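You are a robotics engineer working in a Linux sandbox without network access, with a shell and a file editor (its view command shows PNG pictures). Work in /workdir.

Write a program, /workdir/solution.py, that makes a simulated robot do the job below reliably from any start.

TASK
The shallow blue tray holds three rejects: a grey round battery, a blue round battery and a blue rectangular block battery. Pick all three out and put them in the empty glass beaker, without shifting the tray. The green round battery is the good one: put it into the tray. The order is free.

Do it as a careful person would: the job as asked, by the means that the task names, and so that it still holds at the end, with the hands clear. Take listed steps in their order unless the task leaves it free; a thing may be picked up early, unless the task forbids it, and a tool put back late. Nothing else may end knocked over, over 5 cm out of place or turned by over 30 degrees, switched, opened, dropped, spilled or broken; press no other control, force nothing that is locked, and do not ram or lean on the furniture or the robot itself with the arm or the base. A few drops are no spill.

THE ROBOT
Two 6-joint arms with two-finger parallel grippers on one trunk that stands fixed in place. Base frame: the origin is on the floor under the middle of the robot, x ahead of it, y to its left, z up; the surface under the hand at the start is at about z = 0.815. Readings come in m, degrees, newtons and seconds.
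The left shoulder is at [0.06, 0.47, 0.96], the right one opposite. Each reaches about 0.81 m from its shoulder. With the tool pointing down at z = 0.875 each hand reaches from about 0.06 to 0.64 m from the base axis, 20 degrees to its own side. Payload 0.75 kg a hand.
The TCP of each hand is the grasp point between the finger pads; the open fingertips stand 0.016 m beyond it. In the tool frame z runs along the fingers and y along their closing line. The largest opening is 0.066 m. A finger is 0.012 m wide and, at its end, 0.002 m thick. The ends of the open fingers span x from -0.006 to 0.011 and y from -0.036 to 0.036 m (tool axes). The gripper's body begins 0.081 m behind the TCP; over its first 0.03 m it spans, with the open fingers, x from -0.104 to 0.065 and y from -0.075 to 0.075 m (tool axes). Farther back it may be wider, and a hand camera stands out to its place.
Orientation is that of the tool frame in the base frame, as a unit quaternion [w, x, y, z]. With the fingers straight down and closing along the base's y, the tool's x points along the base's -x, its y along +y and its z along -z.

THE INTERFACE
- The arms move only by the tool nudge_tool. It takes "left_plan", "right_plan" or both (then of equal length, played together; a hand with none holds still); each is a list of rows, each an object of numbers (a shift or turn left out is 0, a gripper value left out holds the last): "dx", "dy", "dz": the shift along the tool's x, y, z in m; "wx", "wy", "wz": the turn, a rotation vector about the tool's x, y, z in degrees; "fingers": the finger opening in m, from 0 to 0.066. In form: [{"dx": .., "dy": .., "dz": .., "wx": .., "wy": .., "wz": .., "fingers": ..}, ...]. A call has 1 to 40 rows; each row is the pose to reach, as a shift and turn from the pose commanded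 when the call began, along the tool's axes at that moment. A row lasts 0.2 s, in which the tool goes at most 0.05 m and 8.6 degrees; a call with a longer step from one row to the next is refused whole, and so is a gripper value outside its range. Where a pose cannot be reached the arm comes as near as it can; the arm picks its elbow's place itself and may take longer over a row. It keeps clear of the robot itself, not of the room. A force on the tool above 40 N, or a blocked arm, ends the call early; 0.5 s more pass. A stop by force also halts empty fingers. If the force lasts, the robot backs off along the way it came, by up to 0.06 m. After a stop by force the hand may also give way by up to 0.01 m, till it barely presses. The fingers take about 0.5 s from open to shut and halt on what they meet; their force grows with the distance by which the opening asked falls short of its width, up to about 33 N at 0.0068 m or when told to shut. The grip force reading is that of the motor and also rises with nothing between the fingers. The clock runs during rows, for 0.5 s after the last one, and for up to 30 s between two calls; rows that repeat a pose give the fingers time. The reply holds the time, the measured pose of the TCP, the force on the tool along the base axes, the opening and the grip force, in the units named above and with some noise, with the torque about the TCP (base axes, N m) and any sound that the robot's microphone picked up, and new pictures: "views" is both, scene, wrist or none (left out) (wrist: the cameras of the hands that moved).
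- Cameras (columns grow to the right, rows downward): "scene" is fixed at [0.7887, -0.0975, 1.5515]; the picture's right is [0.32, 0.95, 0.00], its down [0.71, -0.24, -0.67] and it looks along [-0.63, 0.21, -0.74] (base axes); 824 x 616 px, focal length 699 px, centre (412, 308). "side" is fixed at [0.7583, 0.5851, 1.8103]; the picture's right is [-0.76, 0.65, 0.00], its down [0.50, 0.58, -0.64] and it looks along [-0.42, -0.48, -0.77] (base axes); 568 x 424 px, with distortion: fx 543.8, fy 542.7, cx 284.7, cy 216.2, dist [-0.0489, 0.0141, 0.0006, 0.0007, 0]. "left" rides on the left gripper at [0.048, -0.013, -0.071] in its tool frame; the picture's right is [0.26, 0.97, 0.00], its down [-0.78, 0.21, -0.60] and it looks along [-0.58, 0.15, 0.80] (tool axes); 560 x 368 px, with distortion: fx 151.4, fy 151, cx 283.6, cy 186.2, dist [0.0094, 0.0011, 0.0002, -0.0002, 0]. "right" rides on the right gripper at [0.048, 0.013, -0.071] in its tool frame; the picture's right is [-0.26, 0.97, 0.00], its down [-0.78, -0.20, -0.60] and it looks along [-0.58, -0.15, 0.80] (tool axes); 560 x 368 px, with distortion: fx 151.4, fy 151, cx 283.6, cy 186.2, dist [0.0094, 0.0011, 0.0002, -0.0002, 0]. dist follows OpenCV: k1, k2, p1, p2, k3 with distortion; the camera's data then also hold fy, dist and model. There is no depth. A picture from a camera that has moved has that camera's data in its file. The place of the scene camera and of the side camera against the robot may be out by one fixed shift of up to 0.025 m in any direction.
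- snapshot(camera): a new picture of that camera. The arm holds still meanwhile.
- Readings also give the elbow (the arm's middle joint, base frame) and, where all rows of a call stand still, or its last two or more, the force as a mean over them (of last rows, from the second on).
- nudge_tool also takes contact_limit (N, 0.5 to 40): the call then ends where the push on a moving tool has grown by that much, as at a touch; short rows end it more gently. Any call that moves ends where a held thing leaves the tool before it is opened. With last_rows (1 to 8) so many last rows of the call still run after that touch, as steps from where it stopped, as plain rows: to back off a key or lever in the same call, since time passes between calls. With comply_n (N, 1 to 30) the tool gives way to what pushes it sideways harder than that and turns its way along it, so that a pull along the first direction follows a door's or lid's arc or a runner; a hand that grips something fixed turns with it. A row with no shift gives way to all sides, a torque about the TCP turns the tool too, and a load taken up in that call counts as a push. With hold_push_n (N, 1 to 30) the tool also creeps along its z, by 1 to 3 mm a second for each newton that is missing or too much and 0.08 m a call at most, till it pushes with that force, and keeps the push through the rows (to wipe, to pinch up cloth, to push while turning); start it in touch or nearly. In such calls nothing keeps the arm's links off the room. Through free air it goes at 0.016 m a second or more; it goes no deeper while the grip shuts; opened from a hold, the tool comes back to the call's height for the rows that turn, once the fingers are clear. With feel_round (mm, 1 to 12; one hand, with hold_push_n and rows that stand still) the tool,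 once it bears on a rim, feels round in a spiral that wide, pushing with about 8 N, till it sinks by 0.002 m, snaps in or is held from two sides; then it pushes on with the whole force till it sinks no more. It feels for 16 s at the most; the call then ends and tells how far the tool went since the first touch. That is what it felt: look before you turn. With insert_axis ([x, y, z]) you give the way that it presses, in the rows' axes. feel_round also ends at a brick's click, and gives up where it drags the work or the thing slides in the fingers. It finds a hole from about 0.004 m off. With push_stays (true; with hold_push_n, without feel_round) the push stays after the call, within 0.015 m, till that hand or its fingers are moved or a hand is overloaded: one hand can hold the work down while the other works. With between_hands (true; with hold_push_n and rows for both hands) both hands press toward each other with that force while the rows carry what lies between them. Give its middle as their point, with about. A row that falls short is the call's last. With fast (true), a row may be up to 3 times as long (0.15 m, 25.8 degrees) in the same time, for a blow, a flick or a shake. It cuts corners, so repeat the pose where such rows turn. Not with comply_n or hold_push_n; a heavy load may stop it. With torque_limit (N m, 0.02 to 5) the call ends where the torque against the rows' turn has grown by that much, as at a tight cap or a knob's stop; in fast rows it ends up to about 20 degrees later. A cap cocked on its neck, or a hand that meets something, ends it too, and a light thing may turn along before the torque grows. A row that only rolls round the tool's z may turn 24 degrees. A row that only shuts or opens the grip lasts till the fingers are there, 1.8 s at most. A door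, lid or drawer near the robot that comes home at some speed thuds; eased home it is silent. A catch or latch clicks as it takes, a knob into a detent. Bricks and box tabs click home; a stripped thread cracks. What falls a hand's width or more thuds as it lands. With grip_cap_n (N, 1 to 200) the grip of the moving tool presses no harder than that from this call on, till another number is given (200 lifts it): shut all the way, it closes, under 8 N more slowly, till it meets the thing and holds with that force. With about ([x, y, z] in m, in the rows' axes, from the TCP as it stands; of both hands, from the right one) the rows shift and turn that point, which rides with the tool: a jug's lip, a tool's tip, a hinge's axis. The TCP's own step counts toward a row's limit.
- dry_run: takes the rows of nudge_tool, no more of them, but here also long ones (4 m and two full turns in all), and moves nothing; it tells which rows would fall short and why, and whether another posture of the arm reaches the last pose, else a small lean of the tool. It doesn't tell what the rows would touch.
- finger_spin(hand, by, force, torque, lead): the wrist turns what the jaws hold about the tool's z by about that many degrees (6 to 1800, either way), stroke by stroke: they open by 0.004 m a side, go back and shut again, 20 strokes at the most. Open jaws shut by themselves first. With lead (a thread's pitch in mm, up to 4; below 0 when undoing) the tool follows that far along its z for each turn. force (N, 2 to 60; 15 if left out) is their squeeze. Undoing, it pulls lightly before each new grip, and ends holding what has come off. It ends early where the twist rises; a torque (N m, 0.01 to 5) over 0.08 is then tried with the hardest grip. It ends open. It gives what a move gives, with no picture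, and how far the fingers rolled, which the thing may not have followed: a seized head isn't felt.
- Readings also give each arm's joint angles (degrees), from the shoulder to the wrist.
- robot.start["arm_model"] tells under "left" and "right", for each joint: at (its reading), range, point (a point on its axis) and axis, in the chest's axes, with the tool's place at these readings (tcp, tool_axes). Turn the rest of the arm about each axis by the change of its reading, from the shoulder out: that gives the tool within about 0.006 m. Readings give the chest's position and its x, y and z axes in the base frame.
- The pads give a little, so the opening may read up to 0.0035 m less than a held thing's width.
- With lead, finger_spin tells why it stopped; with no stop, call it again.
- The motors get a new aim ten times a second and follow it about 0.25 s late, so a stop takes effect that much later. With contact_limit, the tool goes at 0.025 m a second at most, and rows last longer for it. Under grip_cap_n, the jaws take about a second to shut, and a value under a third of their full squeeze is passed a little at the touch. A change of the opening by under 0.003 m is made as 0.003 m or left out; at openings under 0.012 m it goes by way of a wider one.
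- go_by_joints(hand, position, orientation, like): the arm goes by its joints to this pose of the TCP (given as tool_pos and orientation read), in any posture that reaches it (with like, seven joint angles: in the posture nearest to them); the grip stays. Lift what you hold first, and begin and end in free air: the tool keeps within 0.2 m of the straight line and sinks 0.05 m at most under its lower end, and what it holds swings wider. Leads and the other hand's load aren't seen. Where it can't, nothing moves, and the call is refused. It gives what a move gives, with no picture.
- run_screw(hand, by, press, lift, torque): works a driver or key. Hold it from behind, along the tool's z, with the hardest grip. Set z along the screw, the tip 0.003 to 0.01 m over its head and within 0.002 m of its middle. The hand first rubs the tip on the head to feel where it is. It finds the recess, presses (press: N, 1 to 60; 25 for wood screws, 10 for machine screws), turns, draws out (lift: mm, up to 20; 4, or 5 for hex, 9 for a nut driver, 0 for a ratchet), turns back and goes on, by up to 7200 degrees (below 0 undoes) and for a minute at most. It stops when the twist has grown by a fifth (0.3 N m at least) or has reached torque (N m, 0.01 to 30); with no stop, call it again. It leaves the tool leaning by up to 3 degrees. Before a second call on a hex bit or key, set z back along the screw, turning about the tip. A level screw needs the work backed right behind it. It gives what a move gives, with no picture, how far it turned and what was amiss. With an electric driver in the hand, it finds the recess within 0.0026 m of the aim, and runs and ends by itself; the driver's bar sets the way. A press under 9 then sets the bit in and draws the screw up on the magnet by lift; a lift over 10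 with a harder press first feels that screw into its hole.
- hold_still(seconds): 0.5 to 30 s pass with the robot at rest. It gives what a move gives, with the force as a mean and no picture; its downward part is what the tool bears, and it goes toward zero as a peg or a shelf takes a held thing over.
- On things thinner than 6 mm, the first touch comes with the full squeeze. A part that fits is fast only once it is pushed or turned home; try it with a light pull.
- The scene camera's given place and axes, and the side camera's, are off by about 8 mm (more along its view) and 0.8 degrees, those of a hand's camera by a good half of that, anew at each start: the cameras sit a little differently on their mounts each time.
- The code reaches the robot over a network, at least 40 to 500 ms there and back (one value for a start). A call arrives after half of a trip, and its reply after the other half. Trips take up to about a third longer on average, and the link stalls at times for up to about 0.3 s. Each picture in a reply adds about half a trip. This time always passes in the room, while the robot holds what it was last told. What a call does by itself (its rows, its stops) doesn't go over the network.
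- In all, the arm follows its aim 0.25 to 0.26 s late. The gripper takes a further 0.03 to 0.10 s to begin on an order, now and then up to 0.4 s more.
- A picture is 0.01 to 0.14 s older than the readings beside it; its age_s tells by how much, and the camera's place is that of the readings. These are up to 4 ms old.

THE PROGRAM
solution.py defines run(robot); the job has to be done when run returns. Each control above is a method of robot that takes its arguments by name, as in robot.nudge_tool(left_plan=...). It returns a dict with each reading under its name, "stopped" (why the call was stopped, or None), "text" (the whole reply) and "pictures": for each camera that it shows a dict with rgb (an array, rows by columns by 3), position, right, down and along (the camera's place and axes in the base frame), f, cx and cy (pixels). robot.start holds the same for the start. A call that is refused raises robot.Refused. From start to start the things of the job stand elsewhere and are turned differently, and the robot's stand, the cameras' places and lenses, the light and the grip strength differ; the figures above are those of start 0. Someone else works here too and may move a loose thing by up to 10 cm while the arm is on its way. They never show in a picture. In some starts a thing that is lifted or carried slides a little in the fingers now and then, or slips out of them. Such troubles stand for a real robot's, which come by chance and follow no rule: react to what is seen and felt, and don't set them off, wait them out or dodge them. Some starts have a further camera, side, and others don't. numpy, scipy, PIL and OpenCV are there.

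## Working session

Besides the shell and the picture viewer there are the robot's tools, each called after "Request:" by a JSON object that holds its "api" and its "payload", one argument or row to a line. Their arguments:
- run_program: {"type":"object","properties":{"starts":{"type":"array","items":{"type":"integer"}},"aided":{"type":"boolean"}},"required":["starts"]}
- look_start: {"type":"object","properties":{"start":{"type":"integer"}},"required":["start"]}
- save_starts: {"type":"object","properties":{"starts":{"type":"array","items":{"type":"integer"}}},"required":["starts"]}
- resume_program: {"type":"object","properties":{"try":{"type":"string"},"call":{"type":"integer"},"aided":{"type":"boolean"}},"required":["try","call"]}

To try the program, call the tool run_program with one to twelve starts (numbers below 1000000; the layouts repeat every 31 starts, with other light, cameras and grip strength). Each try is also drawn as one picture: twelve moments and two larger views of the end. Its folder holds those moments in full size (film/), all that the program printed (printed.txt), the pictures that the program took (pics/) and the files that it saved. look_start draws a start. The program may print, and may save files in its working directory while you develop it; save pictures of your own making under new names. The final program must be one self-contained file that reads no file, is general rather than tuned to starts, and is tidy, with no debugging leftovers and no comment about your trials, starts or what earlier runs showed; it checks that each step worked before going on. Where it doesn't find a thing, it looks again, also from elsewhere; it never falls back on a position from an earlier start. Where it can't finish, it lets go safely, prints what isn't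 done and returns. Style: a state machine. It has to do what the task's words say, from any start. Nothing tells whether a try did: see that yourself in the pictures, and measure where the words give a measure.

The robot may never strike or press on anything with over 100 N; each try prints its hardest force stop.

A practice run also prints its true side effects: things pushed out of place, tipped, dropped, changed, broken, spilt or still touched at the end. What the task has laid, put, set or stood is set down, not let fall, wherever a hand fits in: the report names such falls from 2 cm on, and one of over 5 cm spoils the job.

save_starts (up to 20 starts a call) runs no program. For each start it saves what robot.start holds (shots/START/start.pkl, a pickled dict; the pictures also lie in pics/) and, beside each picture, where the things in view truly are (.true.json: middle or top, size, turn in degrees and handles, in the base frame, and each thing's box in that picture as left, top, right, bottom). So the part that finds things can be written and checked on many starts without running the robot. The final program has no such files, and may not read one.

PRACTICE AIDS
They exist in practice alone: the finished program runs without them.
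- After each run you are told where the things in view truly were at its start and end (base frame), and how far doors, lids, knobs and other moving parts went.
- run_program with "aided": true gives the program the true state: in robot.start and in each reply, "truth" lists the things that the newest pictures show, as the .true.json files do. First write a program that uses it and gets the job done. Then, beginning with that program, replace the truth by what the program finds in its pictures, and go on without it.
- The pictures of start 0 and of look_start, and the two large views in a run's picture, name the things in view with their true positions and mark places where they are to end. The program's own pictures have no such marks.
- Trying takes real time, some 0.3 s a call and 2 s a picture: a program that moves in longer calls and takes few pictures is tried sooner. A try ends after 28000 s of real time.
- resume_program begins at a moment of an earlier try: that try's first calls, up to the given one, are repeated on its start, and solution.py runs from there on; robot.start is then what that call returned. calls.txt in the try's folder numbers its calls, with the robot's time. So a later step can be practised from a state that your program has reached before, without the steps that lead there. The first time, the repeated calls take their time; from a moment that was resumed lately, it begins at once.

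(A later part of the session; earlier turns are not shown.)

View /workdir/out/a.jpg

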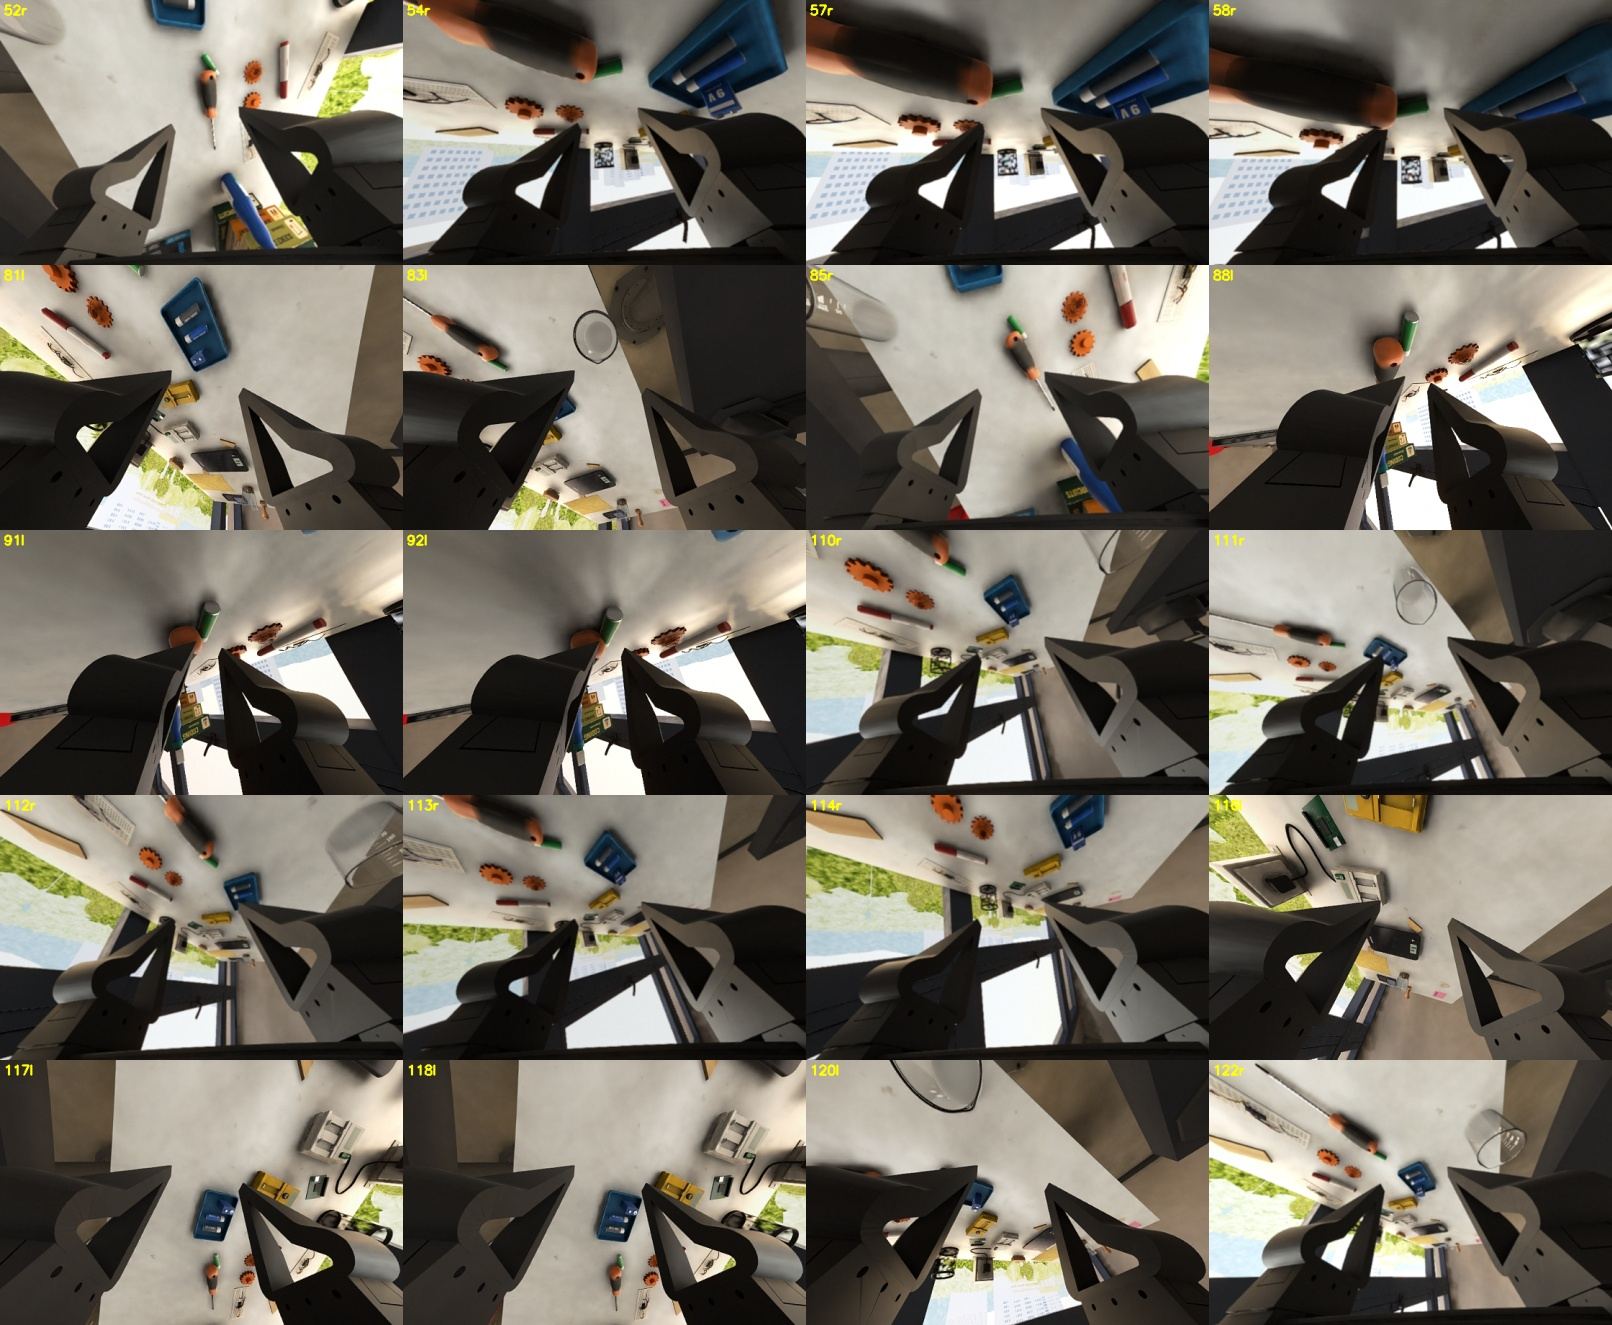

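```bash
cd /workdir/dev; ls; cp -r src src_039_backup; wc -l src/*; cat src/a_head.py src/b_things.py
```

```text
build.py
col.py
common.py
core.py
e1.py
e2.py
e3.py
ed.py
err.pkl
err.py
fin.py
final_021.py
final_027.py
final_033.py
fing.pkl
fing.py
fing2.py
fing3.py
fric.pkl
fric.py
held_set.py
kin.py
kin2.py
lib.py
looks.py
p1.py
p2.py
p3.py
p4.py
p5.py
p6.py
p7.py
probe_fine.py
probe_lib.py
probe_touch.py
rep.py
seg.py
shape.py
src
src_011
src_016
src_018
src_021
src_026
src_028
src_032
summ.py
summ2.py
t1.py
t10.py
t11.py
t12.py
t13.py
t14.py
t15.pkl
t15.py
t16.py
t17.py
t18.py
t19.py
t2.py
t20.py
t21.py
t22.py
t23.py
t24.py
t25.py
t26.py
t27.py
t28.py
t29.py
t3.py
t30.py
t31.py
t32.py
t33.py
t34.pkl
t34.py
t35.py
t36.py
t37.py
t38.py
t39.py
t4.py
t5.py
t6.py
t7.py
t8.py
t9.py
t_b.py
t_c.py
t_false.py
t_h.py
t_h2.py
t_h3.py
t_h4.py
t_held.py
t_lag.py
t_mv.py
t_plan.py
t_plan2.py
t_q.py
t_red.py
t_scene.py
t_scene2.py
t_slide.py
t_tight.py
t_tray.py
tail.py
tail_lay.py
tail_near.py
tail_resume.py
tail_settle.py
tail_slip.py
tail_wall.py
tau.py
tray1.py
wv.py
  116 src/a_head.py
  149 src/b_things.py
  419 src/c_vision.py
  305 src/d_arm.py
  241 src/e_plan.py
  528 src/f_job.py
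 1758 total
"""Move three reject batteries from the tray to the beaker and the green one into the tray.

The fixed camera says roughly where things are. Every grasp and release is then aimed by fitting
the known shapes to the hand's own camera, which is calibrated on the fingers it sees. The job
itself is the state machine in class Job. Lengths are in metres and angles in radians.
"""
import copy
import itertools
from dataclasses import dataclass, replace
from enum import Enum, auto

import cv2
import numpy as np
from scipy.ndimage import binary_dilation, distance_transform_edt, gaussian_filter1d, map_coordinates
from scipy.spatial.transform import Rotation

DEG = np.pi / 180
X, Y, Z = np.eye(3)
DOWN = np.diag([-1.0, 1.0, -1.0])

TABLE = 0.815
WORK_AREA = ((0.15, 0.78), (-0.50, 0.45))
TRAY_FLOOR = 0.0035
TRAY_CORNER = 0.008
TRAY_WALL = 0.004
TRAY_TAPER = 0.003
TRAY_BEAD = 0.0015
RIM_RADIUS = 0.034
BEAKER_BORE = 0.033
SLEEVE = (-0.0245, 0.0135)

TIP = np.array([0.0036, 0.0, 0.016])
MAX_OPENING = 0.066


# ---------------------------------------------------------------- geometry

def turn(vector):
    return Rotation.from_rotvec(vector).as_matrix()


def turn_vector(matrix):
    return Rotation.from_matrix(matrix).as_rotvec()


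def about(axis, angles):
    return turn(np.multiply.outer(angles, axis))


def length(vectors):
    return np.linalg.norm(vectors, axis=-1)


def unit(vectors):
    return vectors / np.maximum(length(vectors), 1e-12)[..., None]


def combinations(*values):
    return np.array(list(itertools.product(*values)), float)


def ramp(values, low, high):
    """-1 at low, +1 at high."""
    return np.clip(2 * (values - low) / (high - low) - 1, -1, 1)


def circle(radius, count):
    angles = np.arange(count) * 2 * np.pi / count
    return radius * np.c_[np.cos(angles), np.sin(angles), np.zeros(count)]


def rounded_rectangle(half_x, half_y, radius, z):
    arcs = circle(radius, 16)
    quarters = [np.roll(arcs, -4 * k, axis=0)[:5] + [sx * (half_x - radius), sy * (half_y - radius), z]
                for k, (sx, sy) in enumerate(((1, 1), (-1, 1), (-1, -1), (1, -1)))]
    return np.vstack(quarters)


def corner_distance(beyond):
    """Distance from a solid with square corners, given how far the point is beyond each of its faces."""
    return length(np.maximum(beyond, 0)) + np.minimum(beyond.max(-1), 0)


def hull_order(points, eye):
    """Indices of the points that make up their silhouette as seen from eye, in order."""
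    along = unit(points.mean(0) - eye)
    across = unit(np.cross(along, np.eye(3)[np.abs(along).argmin()]))
    rays = (points - eye) @ np.array([across, np.cross(along, across), along]).T
    flat = 1000 * rays[:, :2] / np.maximum(rays[:, 2:], 1e-3)
    return cv2.convexHull(flat.astype(np.float32), returnPoints=False).ravel()


def trace(corners, eye, count):
    """Evenly spaced points on a closed contour, with their outward normals as seen from eye."""
    edges = np.roll(corners, -1, axis=0) - corners
    seen = length(np.cross(edges, unit(corners - eye)))
    ends = np.cumsum(seen)
    marks = (np.arange(count) + 0.5) / count * ends[-1]
    index = np.searchsorted(ends, marks)
    points = corners[index] + edges[index] * (1 - (ends[index] - marks) / seen[index])[:, None]
    normals = unit(np.cross(edges[index], points - eye))
    return points, normals * np.sign(np.sum(normals * (points - points.mean(0))))


def finger_corners(opening, side, sections):
    """Corners of one finger's cross sections (z, x from, x to, inner y, outer y) in the tool frame."""
    return np.array([[x, side * (opening / 2 + y), z]
                     for z, x0, x1, y0, y1 in sections for x in (x0, x1) for y in (y0, y1)])


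FINGER = ((0.016, -0.0012, 0.0085, 0.0, 0.0018),
          (-0.024, -0.0164, 0.0164, 0.0042, 0.0196),
          (-0.050, -0.029, 0.031, 0.004, 0.027),
          (-0.066, -0.031, 0.029, 0.004, 0.027))


# ---------------------------------------------------------------- the things of the job

# By the light and what it lies on, a grey thing stands out at one or another of these levels of brightness.
GREYS = {'near black': 0.35, 'dark grey': 0.47, 'grey': 0.65, 'light grey': 0.9}


@dataclass(eq=False)
class Thing:
    """A shape of known size at a pose. A cell's x runs toward its cap, a block's z toward its terminals."""
    name: str
    shape: str
    colour: str
    half: np.ndarray
    centre: np.ndarray = None
    axes: np.ndarray = None
    clutter: 'Clutter' = None

    def at(self, centre, axes):
        return replace(self, centre=centre, axes=axes)

    def seen_from(self, position, axes):
        return self.at((self.centre - position) @ axes, axes.T @ self.axes)

    def carried_by(self, position, axes):
        return self.at(position + axes @ self.centre, axes @ self.axes)

    def local(self, points):
        return (points - self.centre) @ self.axes

    def world(self, points):
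        return self.centre + points @ self.axes.T

    @property
    def half_height(self):
        rise = np.abs(self.axes[2])
        if self.shape == 'cell':
            return rise[0] * self.half[0] + np.hypot(rise[1], rise[2]) * self.half[1]
        return rise @ self.half

    @property
    def top(self):
        return self.centre[2] + self.half_height

    @property
    def bottom(self):
        return self.centre[2] - self.half_height

    @property
    def on_tray_floor(self):
        return self.bottom > TABLE + TRAY_FLOOR / 2

    def rests(self):
        """The ways it can lie on a level surface."""
        if self.shape == 'block':
            return [np.eye(3), about(X, 90 * DEG), about(Y, 90 * DEG)]
        return [np.eye(3)]

    def shades(self):
        return [replace(self, colour=colour) for colour in GREYS] if self.colour in GREYS else [self]

    def corners(self):
        """Points, in its own frame, whose hull is the thing."""
        a, b, c = self.half
        if self.shape == 'tray':
            return np.vstack([rounded_rectangle(a, b, TRAY_CORNER, c),
                              rounded_rectangle(a - TRAY_TAPER, b - TRAY_TAPER, TRAY_CORNER - TRAY_TAPER, -c)])
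        if self.shape == 'block':
            return np.vstack([rounded_rectangle(a, b, 0.002, z) for z in (-c, c)])
        if self.shape == 'cell':
            return np.vstack([np.roll(circle(b, 12), 1, axis=1) + end * X for end in (-a, a)])
        return np.vstack([circle(a, 24) + end * Z for end in (-c, c)])

    def outline(self, eye, count):
        """Points and normals of the contour that shows best: silhouette, a cell's sleeve, the beaker's rim."""
        own_eye = self.local(eye)
        if self.shape == 'beaker':
            contour = circle(RIM_RADIUS, 72) + self.half[2] * Z
        elif self.shape == 'cell':
            facing = unit(own_eye * [0, 1, 1])
            angles = np.linspace(-90, 90, 9)[:, None] * DEG
            arc = self.half[1] * (np.cos(angles) * facing + np.sin(angles) * np.cross(X, facing))
            contour = np.vstack([arc + SLEEVE[0] * X, arc[::-1] + SLEEVE[1] * X])
        else:
            corners = self.corners()
            contour = corners[hull_order(corners, own_eye)]
        return trace(self.world(contour), eye, count)

    def rim_edges(self, eye):
        """The tray's rim where it stands out: its outer edge, or its inner edge on walls that face the eye."""
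        a, b, c = self.half - TRAY_BEAD
        points, normals = trace(self.world(rounded_rectangle(a, b, TRAY_CORNER - TRAY_BEAD, c)), eye, 160)
        beyond = self.side_distance(points + 0.001 * unit(eye - points)) - self.side_distance(points)
        normals[beyond > 0.00015] *= -1
        return points + TRAY_BEAD * normals, normals

    def side_distance(self, points):
        """Level distance from the outer side of the tray or the beaker; below zero within."""
        flat = self.local(points)[..., :2]
        if self.shape == 'tray':
            return corner_distance(np.abs(flat) - self.half[:2] + TRAY_CORNER) - TRAY_CORNER
        return length(flat) - self.half[0]

    def surrounds(self, point):
        return self.shape in ('tray', 'beaker') and self.side_distance(point) < -TRAY_WALL

    def distance(self, points, within):
        """Distance of points from the thing; from within the tray, from all that lies beyond its wall."""
        own = np.abs(self.local(points))
        if self.shape == 'block':
            return corner_distance(own - self.half)
        if self.shape == 'cell':
            return corner_distance(np.stack([own[..., 0], length(own[..., 1:])], -1) - self.half[:2])
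        side = self.side_distance(points)
        if within:
            side = -side - TRAY_WALL if self.shape == 'tray' else np.maximum(side, BEAKER_BORE - self.half[0] - side)
        return corner_distance(np.stack([side, points[..., 2] - self.top], -1))


MAP_STEP = 0.0015
CLUTTER_HALF = np.array([0.075, 0.075, 0.016])


@dataclass(eq=False)
class Clutter(Thing):
    """Whatever else lies around a battery on the table: a map of the level distance from it. Its height is a guess."""
    gaps: np.ndarray = None

    def side_distance(self, points):
        on_map = (self.local(points) + self.half)[..., :2] / MAP_STEP
        return map_coordinates(self.gaps, np.moveaxis(on_map, -1, 0), order=1, cval=1.0)

    def lowered(self):
        lower = self.at(self.centre - 0.006 * Z, self.axes)
        return lower if lower.top > TABLE + 0.005 else None


CELL_HALF = np.array([0.025, 0.007, 0.007])
MODELS = {thing.name: thing for thing in (
    Thing('tray', 'tray', 'teal', np.array([0.0425, 0.065, 0.009])),
    Thing('beaker', 'beaker', 'glass', np.array([0.036, 0.036, 0.0475])),
    Thing('block battery', 'block', 'blue', np.array([0.013, 0.009, 0.0225])),
    Thing('blue battery', 'cell', 'blue', CELL_HALF),
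    Thing('grey battery', 'cell', 'grey', CELL_HALF),
    Thing('green battery', 'cell', 'green', CELL_HALF))}
REJECTS = ('block battery', 'blue battery', 'grey battery')
GOOD = 'green battery'
BATTERIES = (*REJECTS, GOOD)
```

```bash
cd /workdir/dev; cat src/c_vision.py
```

```text
# ---------------------------------------------------------------- seeing

class View:
    """One undistorted picture, balanced so that the table is white, with the camera's pose."""

    def __init__(self, picture, eye, axes, pivot):
        self.eye, self.axes, self.pivot = eye, axes, pivot
        self.focal = np.array([picture['f'], picture.get('fy', picture['f'])])
        self.middle = np.array([picture['cx'], picture['cy']])
        lens = np.array([[self.focal[0], 0, self.middle[0]], [0, self.focal[1], self.middle[1]], [0, 0, 1]])
        distortion = np.array(picture.get('dist', np.zeros(5)), float)
        raw = np.asarray(picture['rgb'], np.float32)
        rgb = cv2.undistort(raw, lens, distortion)
        self.clear = (cv2.undistort(np.ones_like(raw[..., 0]), lens, distortion) > 0.99).astype(np.float32)
        spots = combinations(np.arange(0.25, 0.7, 0.01), np.arange(-0.3, 0.3, 0.01), [TABLE])
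        table = self.sample(rgb, self.pixels(spots))
        table = table[table.min(1) > 40]
        if len(table) < 100:
            table = rgb.reshape(-1, 3)
        white = np.median(table[table.min(1) >= np.percentile(table.min(1), 50)], axis=0)
        self.rgb = cv2.GaussianBlur(rgb / np.maximum(white, 1), (0, 0), 0.7)
        self.grey = self.rgb.mean(2)

    def pixels(self, points):
        rays = (points - self.eye) @ self.axes
        return rays[..., :2] / np.maximum(rays[..., 2:], 1e-4) * self.focal + self.middle

    def pixel_size(self, point):
        return (point - self.eye) @ self.axes[:, 2] / self.focal[0]

    def ground(self, pixel, z):
        ray = self.axes @ np.r_[(pixel - self.middle) / self.focal, 1]
        return self.eye + ray * (z - self.eye[2]) / min(ray[2], -1e-6)

    @staticmethod
    def sample(image, pixels):
        grid = np.clip(pixels, -1e4, 1e4).astype(np.float32).reshape(len(pixels), -1, 2)
        return cv2.remap(image, grid, None, cv2.INTER_LINEAR).reshape(pixels.shape[:-1] + image.shape[2:])

    def silhouette(self, points, margin=0):
        mask = np.zeros(self.clear.shape, np.uint8)
        hull = cv2.convexHull(np.clip(self.pixels(points), -4000, 4000).round().astype(np.int32))
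        cv2.fillConvexPoly(mask, hull, 1)
        if margin:
            cv2.polylines(mask, [hull], True, 1, 2 * margin)
        return mask > 0

    def hide(self, points, margin=2):
        """Leave out of all later fits whatever lies behind the hull of these points."""
        self.clear[self.silhouette(points, margin)] = 0

    def correct(self, skew):
        """Raise the camera by skew[0] and tilt it about the hand by skew[1:]."""
        tilt = turn([skew[1], skew[2], 0])
        self.eye = self.pivot + tilt @ (self.eye - self.pivot) + skew[0] * Z
        self.axes = tilt @ self.axes
        self.pivot = self.pivot + skew[0] * Z

    def differs_from(self, earlier):
        """Where something has come or gone since an earlier view of the same fixed camera, with a margin."""
        differs = (np.abs(self.rgb - earlier.rgb).max(2) > 0.2).astype(np.uint8)
        return cv2.dilate(cv2.morphologyEx(differs, cv2.MORPH_OPEN, np.ones((3, 3))), np.ones((9, 9))) > 0

    def shows_table(self, points):
        """For each of a group of points close together, whether it shows the plain table top."""
        colours = self.sample(self.rgb, self.pixels(points))
        level = np.median(colours, axis=(-2, -1), keepdims=True)
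        return (colours.min(-1) > 0.65) & (np.abs(colours - level).max(-1) < 0.14)

    def evidence(self, colour):
        """Per pixel, from -1 to 1, how much it looks like that colour."""
        r, g, b = cv2.split(self.rgb)
        tint = (b - r) / (b + 0.05)
        hue = (g - r + 0.012) / (np.maximum(b - r, 0) + 0.024)
        if colour == 'teal':
            return np.minimum(ramp(tint, 0.2, 0.45), np.minimum(ramp(hue, 0.2, 0.45), ramp(hue, 1.0, 0.8)))
        if colour == 'blue':
            return np.min([ramp(tint, 0.15, 0.35), ramp(hue, 0.51, 0.39), ramp(b, 0.12, 0.3)], axis=0)
        if colour == 'green':
            return ramp((g - np.maximum(r, b)) / (g + 0.05), 0.03, 0.2)
        pale = ramp(np.ptp(self.rgb, axis=2) / (self.rgb.max(2) + 0.05), 0.55, 0.3)
        unlettered = cv2.morphologyEx(self.grey, cv2.MORPH_OPEN, np.ones((3, 3)))
        return np.min([pale, ramp(unlettered - GREYS[colour], 0.1, -0.1), -self.evidence('green')], axis=0)


def edge_offsets(view, feature, pixels, normals, reach, ridge=False):
    """How far along each normal the feature drops most steeply (or has its trough), and how clearly."""
    steps = np.arange(-reach - 2, reach + 2.01, 0.5)
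    lines = pixels[:, None] + normals[:, None] * steps[:, None]
    profile = view.sample(feature, lines)
    if ridge:
        response = 4 * gaussian_filter1d(profile, 2.4, axis=1, order=2)
    else:
        response = -2 * gaussian_filter1d(profile, 1.2, axis=1, order=1)
    best = response[:, 4:-4].argmax(1) + 4
    rows = np.arange(len(best))
    before, peak, after = (response[rows, best + k] for k in (-1, 0, 1))
    fraction = np.clip(0.5 * (before - after) / np.minimum(before - 2 * peak + after, -1e-9), -1, 1)
    clear = view.sample(view.clear, lines).min(1) > 0.99
    return steps[best] + 0.5 * fraction, peak * clear, clear


def fit_outline(view, outline, move, spread, feature, faintest, reaches, ridge=False):
    """Find the parameters x for which move(points, x) lays the outline on the feature's edges.

    outline(x) gives points and normals before the move, and spread is how far each parameter is
    expected to be from zero. Returns x and the share of the visible outline that was found.
    """
    x = np.zeros(len(spread))
    for reach in reaches:
        points, outward = outline(x)
        pixels = view.pixels(move(points, x))
        tangents = view.pixels(move(points + 1e-4 * np.cross(outward, unit(points - view.eye)), x)) - pixels
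        normals = unit(tangents[:, ::-1] * [1, -1])
        normals *= np.sign(np.sum(normals * (view.pixels(move(points + 1e-4 * outward, x)) - pixels), 1))[:, None]
        offsets, strength, clear = edge_offsets(view, feature, pixels, normals, reach, ridge)
        slopes = np.stack([np.sum((view.pixels(move(points, x + 1e-3 * spread * e)) - pixels) * normals, 1) * 1e3
                           for e in np.eye(len(x))], 1)
        step = np.zeros(len(x))
        for tolerance in (reach, reach / 2, reach / 4, reach / 4):
            errors = offsets - slopes @ step
            weights = (strength > faintest) / (1 + (errors / tolerance) ** 2) ** 2
            weighted = slopes.T * weights
            step = np.linalg.solve(weighted @ slopes + np.eye(len(x)), weighted @ offsets - x / spread)
        x = x + step * spread
    return x, np.mean((strength > faintest) & (np.abs(errors) < 1.0)) / max(clear.mean(), 0.5)


def refine(view, thing, skew_spread):
    """Fit a thing that stands level; with it, how much the hand is higher and more tilted than thought."""
    def slide(points, x):
        return thing.centre + (points - thing.centre) @ about(Z, x[2]).T + [x[0], x[1], 0]

    def move(points, x):
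        return view.pivot + (slide(points, x) - view.pivot - x[3] * Z) @ turn([x[4], x[5], 0])

    def outline(x):
        eye = view.eye - [x[0], x[1], 0]
        return thing.rim_edges(eye) if thing.shape == 'tray' else thing.outline(eye, 96)

    spread = np.maximum(np.r_[0.008, 0.008, 8 * DEG * (thing.shape != 'beaker'), skew_spread], 1e-6)
    if thing.shape == 'tray':
        feature, faintest, reaches = view.rgb[..., 2] - view.rgb[..., 0], 0.012, (10, 8, 6, 4, 3, 2, 2)
    elif thing.shape == 'beaker':
        feature, faintest, reaches = np.log(view.grey + 0.05), 0.03, (6, 4, 3, 2, 2)
    elif thing.shape == 'cell' and thing.on_tray_floor and thing.colour != 'green':
        feature, faintest, reaches = np.log(view.rgb[..., 0] + 0.05), 0.05, (5, 4, 3, 2)
    else:
        feature, faintest, reaches = view.evidence(thing.colour), 0.15, (5, 4, 3, 2)
    x, share = fit_outline(view, outline, move, spread, feature, faintest, reaches, thing.shape == 'beaker')
    return thing.at(slide(thing.centre, x), about(Z, x[2]) @ thing.axes), x[3:], share


def match(view, thing, evidence, shifts):
    """For each shift of the thing, how well the evidence fills its outline and stops there (-1 to 1)."""
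    points, normals = thing.outline(view.eye, 28)
    middle = points.mean(0)
    inside = np.vstack([points - 0.002 * normals, middle + 0.45 * (points[::2] - middle)])
    filled = view.sample(evidence, view.pixels(inside + shifts[:, None])).mean(1)
    spilt = view.sample(evidence, view.pixels(points + 0.003 * normals + shifts[:, None])).mean(1)
    return 0.6 * filled - 0.4 * spilt


def search(view, poses, evidence, radius):
    """The best of the poses, each shifted by up to radius, and its score."""
    step = 0.004 if poses[0].shape == 'tray' else 0.002
    offsets = np.arange(-int(radius / step), int(radius / step) + 1) * step
    shifts = combinations(offsets, offsets, [0])
    scores = np.array([match(view, pose, evidence, shifts) for pose in poses])
    k, j = np.unravel_index(scores.argmax(), scores.shape)
    return poses[k].at(poses[k].centre + shifts[j], poses[k].axes), scores[k, j]


def blobs(view, model, evidence):
    """Spots on the table where a patch of the model's colour is large enough, with their reach."""
    count, _, stats, middles = cv2.connectedComponentsWithStats((evidence > 0).astype(np.uint8))
    found = []
    for k in range(1, count):
        spot = view.ground(middles[k], TABLE + model.half.min())
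        share = stats[k, cv2.CC_STAT_AREA] * view.pixel_size(spot) ** 2 / (4 * np.sort(model.half)[1:].prod())
        if in_work_area(spot) and 0.15 < share < 8:
            found.append((abs(np.log(share)), spot * [1, 1, 0] + TABLE * Z, 0.012 + 0.01 * np.sqrt(share)))
    return [entry[1:] for entry in sorted(found, key=lambda entry: entry[0])[:12]]


def in_work_area(point):
    return all(low < value < high for value, (low, high) in zip(point, WORK_AREA))


def find_rims(view, area=WORK_AREA):
    """Places where the beaker's dark rim may be, best first, each with a score up to 1."""
    model, step = MODELS['beaker'], 0.00125
    border = 36
    xs, ys = (np.arange(low - border * step, high + border * step, step) for low, high in area)
    plane = np.stack(np.broadcast_arrays(xs[:, None], ys, TABLE + 2 * model.half[2]), -1)
    pixels = view.pixels(plane)
    top = cv2.GaussianBlur(view.sample(np.log(view.grey + 0.05), pixels), (0, 0), 0.6)
    top[view.sample(view.clear, pixels) < 0.99] = np.nan

    def shifted(offset):
        i, j = border + np.round(offset[:2] / step).astype(int)
        return top[i:i + len(xs) - 2 * border, j:j + len(ys) - 2 * border]

    total = 0
    for radius in RIM_RADIUS * np.array([0.95, 1.0, 1.05]):
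        votes = seen = 0
        for way in circle(1, 48):
            beside = np.minimum(shifted(way * (radius - 0.004)), shifted(way * (radius + 0.004)))
            vote = np.clip((beside - shifted(way * radius)) / 0.12, -0.3, 1)
            votes, seen = votes + np.nan_to_num(vote), seen + np.isfinite(vote)
        total = np.maximum(total, votes / np.maximum(seen, 30))
    found = []
    for _ in range(4):
        i, j = np.unravel_index(total.argmax(), total.shape)
        centre = np.array([xs[i + border], ys[j + border], TABLE + model.half[2]])
        found.append((model.at(centre, np.eye(3)), float(total[i, j])))
        total[max(i - 24, 0):i + 24, max(j - 24, 0):j + 24] = -1
    return found


def nominal_mount(hand):
    """Place and axes of a hand's camera in the tool frame, as drawn."""
    side = 1 if hand == 'left' else -1
    right, along = unit(np.array([0.2565 * side, 0.9665, 0])), unit(np.array([-0.5775, 0.1533 * side, 0.802]))
    return np.array([0.048, -0.013 * side, -0.071]), np.array([right, np.cross(along, right), along]).T


def calibrate_mount(pictures, hand):
    """The camera's true place and axes in the tool frame, from pictures of the wide open fingertips."""
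    eye, axes = nominal_mount(hand)
    views = [View(picture, eye, axes, eye) for picture in pictures]
    view = views[0]
    brightest = np.max([each.rgb.max(2) / np.percentile(each.grey[:150], 80) for each in views], axis=0)

    def outline(shift):
        found = []
        for side in (-1, 1):
            corners = finger_corners(MAX_OPENING, side, FINGER[:2])
            points, normals = trace(corners[hull_order(corners, eye + shift)], eye + shift, 120)
            keep = points[:, 2] > FINGER[1][0] + 0.001
            found.append((points[keep], normals[keep]))
        return tuple(np.vstack(part) for part in zip(*found))

    points, normals = outline(np.zeros(3))
    shifts = combinations(*[np.arange(-0.0168, 0.017, 0.0012)] * 3)
    dark = cv2.GaussianBlur(ramp(brightest, 0.9, 0.5), (0, 0), 1.0)
    inner, outer = (view.sample(dark, view.pixels(points[::2] + gap * normals[::2] - shifts[:, None]))
                    for gap in (-0.001, 0.001))
    first = shifts[(inner - outer).mean(1).argmax()]

    def move(points, x):
        return eye + (points - eye - first - x[:3]) @ turn(x[3:])

    spread = np.r_[[0.004] * 3, [0.35 * DEG] * 3]
    x, share = fit_outline(view, lambda x: outline(first + x[:3]), move, spread, -brightest, 0.03, (4, 3, 2, 2))
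    return eye + first + x[:3], turn(x[3:]) @ axes, share


def hide_fingers(view, position, axes, opening):
    for side in (-1, 1):
        for sections in zip(FINGER, FINGER[1:]):
            view.hide(position + finger_corners(opening, side, sections) @ axes.T)


def surface_under(point, tray):
    return TABLE + TRAY_FLOOR * (tray is not None and tray.surrounds(point))


def cap_contrast(view, cell):
    """How much whiter the cell's cap is than the tray, or than the table on either side of it."""
    white = np.where(view.clear > 0, view.rgb.min(2), np.float32(0.7))
    lines = combinations(np.arange(-0.015, 0.016, 0.003), [0.017, 0.0195, 0.022], [0.003])[:, [1, 0, 2]]
    profile = view.sample(white, view.pixels(cell.world(lines))).reshape(-1, 3).mean(1)
    if cell.on_tray_floor:
        return profile[4:7].mean() - 0.4
    return np.max(profile[3:-3] - np.maximum(profile[:-6], profile[6:]))


def facing_its_cap(view, cell):
    """The cell with the same sleeve, turned so that its cap is at the whiter end."""
    other = cell.at(cell.world(sum(SLEEVE) * X), cell.axes @ about(Z, np.pi))
    return max((cell, other), key=lambda each: cap_contrast(view, each))


def standing(thing, tray):
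    """The thing let down on the table or the tray's floor."""
    height = surface_under(thing.centre, None if thing.shape == 'tray' else tray) + thing.half_height
    return thing.at(np.r_[thing.centre[:2], height], thing.axes)


def locate(view, model, tray=None, spots=None):
    """Poses and scores of a tray or battery, the clearest first, near the given spots or anywhere in view."""
    found = []
    for shade in model.shades():
        evidence = view.evidence(shade.colour) * view.clear
        for spot, radius in blobs(view, shade, evidence) if spots is None else spots:
            found += [pose_near(view, shade.at(spot, rest), tray, evidence, radius) for rest in model.rests()]
    return sorted(found, key=lambda entry: -clarity(view, *entry))


def pose_near(view, guess, tray, evidence, radius):
    """The best pose, and its score, of a thing that lies as guessed but may be turned any way and shifted."""
    def best_near(spot, reach):
        poses = [standing(guess.at(spot, about(Z, yaw) @ guess.axes), tray) for yaw in np.arange(0, 180, 12) * DEG]
        thing, score = search(view, poses, evidence, reach)
        return standing(thing, tray), score

    thing, score = best_near(guess.centre, radius)
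    if thing.shape == 'cell':
        return facing_its_cap(view, thing), score
    if thing.shape == 'block' and score > 0.3:
        # The silhouette of so tall a thing changes from place to place.
        thing = refine(view, best_near(thing.centre, 0.012)[0], np.zeros(3))[0]
        score = match(view, thing, evidence, np.zeros((1, 3)))[0]
    return thing, score


def candidates(view, model, tray=None):
    return find_rims(view) if model.shape == 'beaker' else locate(view, model, tray)


def clarity(view, thing, score):
    """The score, raised to up to 2.6 for a battery that lies free and shows its cap, as a shadow does not."""
    if thing.name not in BATTERIES:
        return score
    points, normals = thing.outline(view.eye, 28)
    around = np.vstack([points + gap * normals for gap in (0.012, 0.022)])
    free = 1 if thing.on_tray_floor else view.shows_table(around).mean()
    cap = cap_contrast(view, thing) if thing.shape == 'cell' else 0.2
    return (score + free + 2 * np.clip(cap, -0.1, 0.3)) * np.clip(score / 0.4, 0, 1)


def clear_batteries(view, model, tray, hints):
    """Poses and scores of a battery, the likeliest first. Less will do for a reject that lies at one of the hints."""
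    steps = 0.025 * combinations([-1, 0, 1], [-1, 0, 1], [0])
    found = locate(view, model, tray)
    found += locate(view, model, tray, [(hint + step, 0.014) for hint in hints for step in steps])
    found = [entry for entry in found if entry[1] > (0.72 if model.name == GOOD else 0.4)]
    margins = []
    for battery, score in found:
        likely = model.name in REJECTS and any(length((battery.centre - hint)[:2]) < 0.055 for hint in hints)
        margins.append(clarity(view, battery, score) - (1.25 if likely else 1.65))
    return [found[k] for k in np.argsort(margins)[::-1] if margins[k] > 0]


def relocate(view, thing, radius):
    """The thing's pose and score, if it has at most shifted by radius and turned a little."""
    if thing.shape == 'beaker':
        return find_rims(view, [(middle - radius, middle + radius) for middle in thing.centre[:2]])[0]
    poses = [thing.at(thing.centre, about(Z, yaw * DEG) @ thing.axes) for yaw in (0, -7, 7)]
    return search(view, poses, view.evidence(thing.colour) * view.clear, radius)


def tray_area(view, tray):
    """The part of the picture in which the tray and what it holds can show."""
    return view.silhouette(tray.world(np.vstack([tray.corners(), tray.corners() + 0.03 * Z])))


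def read_tray(view, models, tray):
    """Poses and scores of those of the like-coloured batteries that account best for that colour in the tray.

    Also returns the area that they account for, which counts the less the worse they fit.
    """
    best = [], 0
    for model in models:
        for battery, score in locate(view, model, tray, [(tray.centre, 0.055)]):
            if score < 0.5 or not battery.on_tray_floor:
                continue
            covered = view.silhouette(battery.outline(view.eye, 48)[0])
            filled = (view.evidence(battery.colour) * view.clear)[covered].sum()
            area = filled * (score * view.pixel_size(battery.centre)) ** 2 - 0.007 ** 2
            if battery.shape == 'cell':
                area += 0.01 ** 2 * ramp(cap_contrast(view, battery), -0.1, 0.3)
            remainder = copy.copy(view)
            remainder.clear = view.clear * ~covered
            more, more_area = read_tray(remainder, [each for each in models if each is not model], tray)
            if area + more_area > best[1]:
                best = [(battery, score), *more], area + more_area
    return best


def beaker_floor(view, beaker):
    """The colours of the beaker's floor, and of what lies on it, on a grid of 2 mm."""
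    ticks = np.arange(-0.034, 0.035, 0.002)
    grid = combinations(ticks, ticks, [0.012 - beaker.half[2]])
    return view.sample(view.rgb, view.pixels(beaker.centre + grid[length(grid[:, :2]) < 0.034]))


def has_gained(before, after):
    """Whether two sights of the beaker's floor differ by at least a third of a battery's end."""
    return np.sum(np.abs(after - before).max(1) > 0.12) > 12


def find_clutter(view, battery, known):
    """What is too colourful or too dark for the table, around the battery, and is not a known thing or its shadow."""
    ticks = np.arange(-CLUTTER_HALF[0], CLUTTER_HALF[0] + MAP_STEP / 2, MAP_STEP)
    middle = np.r_[battery.centre[:2], TABLE + CLUTTER_HALF[2]]
    plane = middle + np.stack(np.broadcast_arrays(ticks[:, None], ticks, 0.01 - CLUTTER_HALF[2]), -1)
    for thing in known:
        view.hide(thing.world(thing.corners()), 0)
    shown = view.sample(view.clear, view.pixels(plane)) > 0.99
    colours = view.sample(view.rgb, view.pixels(plane))
    level = colours.max(2)
    colourful = np.ptp(colours, axis=2) > 0.3 * (level + 0.1)
    lit = np.all([thing.distance(plane, False) > min(3 * thing.half_height, 0.03) for thing in known], axis=0)
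    certain = (colourful | (lit & (level < 0.55))) & (distance_transform_edt(shown) * MAP_STEP > 0.007)
    if not certain.any():
        return None
    taken = binary_dilation(certain, iterations=12, mask=shown & (colourful | (level < 0.42)))
    gaps = (distance_transform_edt(~taken) - distance_transform_edt(taken)) * MAP_STEP
    return Clutter('clutter', 'clutter', 'any', CLUTTER_HALF, middle, np.eye(3), gaps=gaps)


def is_bare(view, spots):
    """For each spot, whether there is nothing but table top for a finger's length around it."""
    around = np.vstack([circle(radius, 16) for radius in (0.012, 0.03, 0.05)])
    return view.shows_table(spots[:, None] + around).all(1)
```

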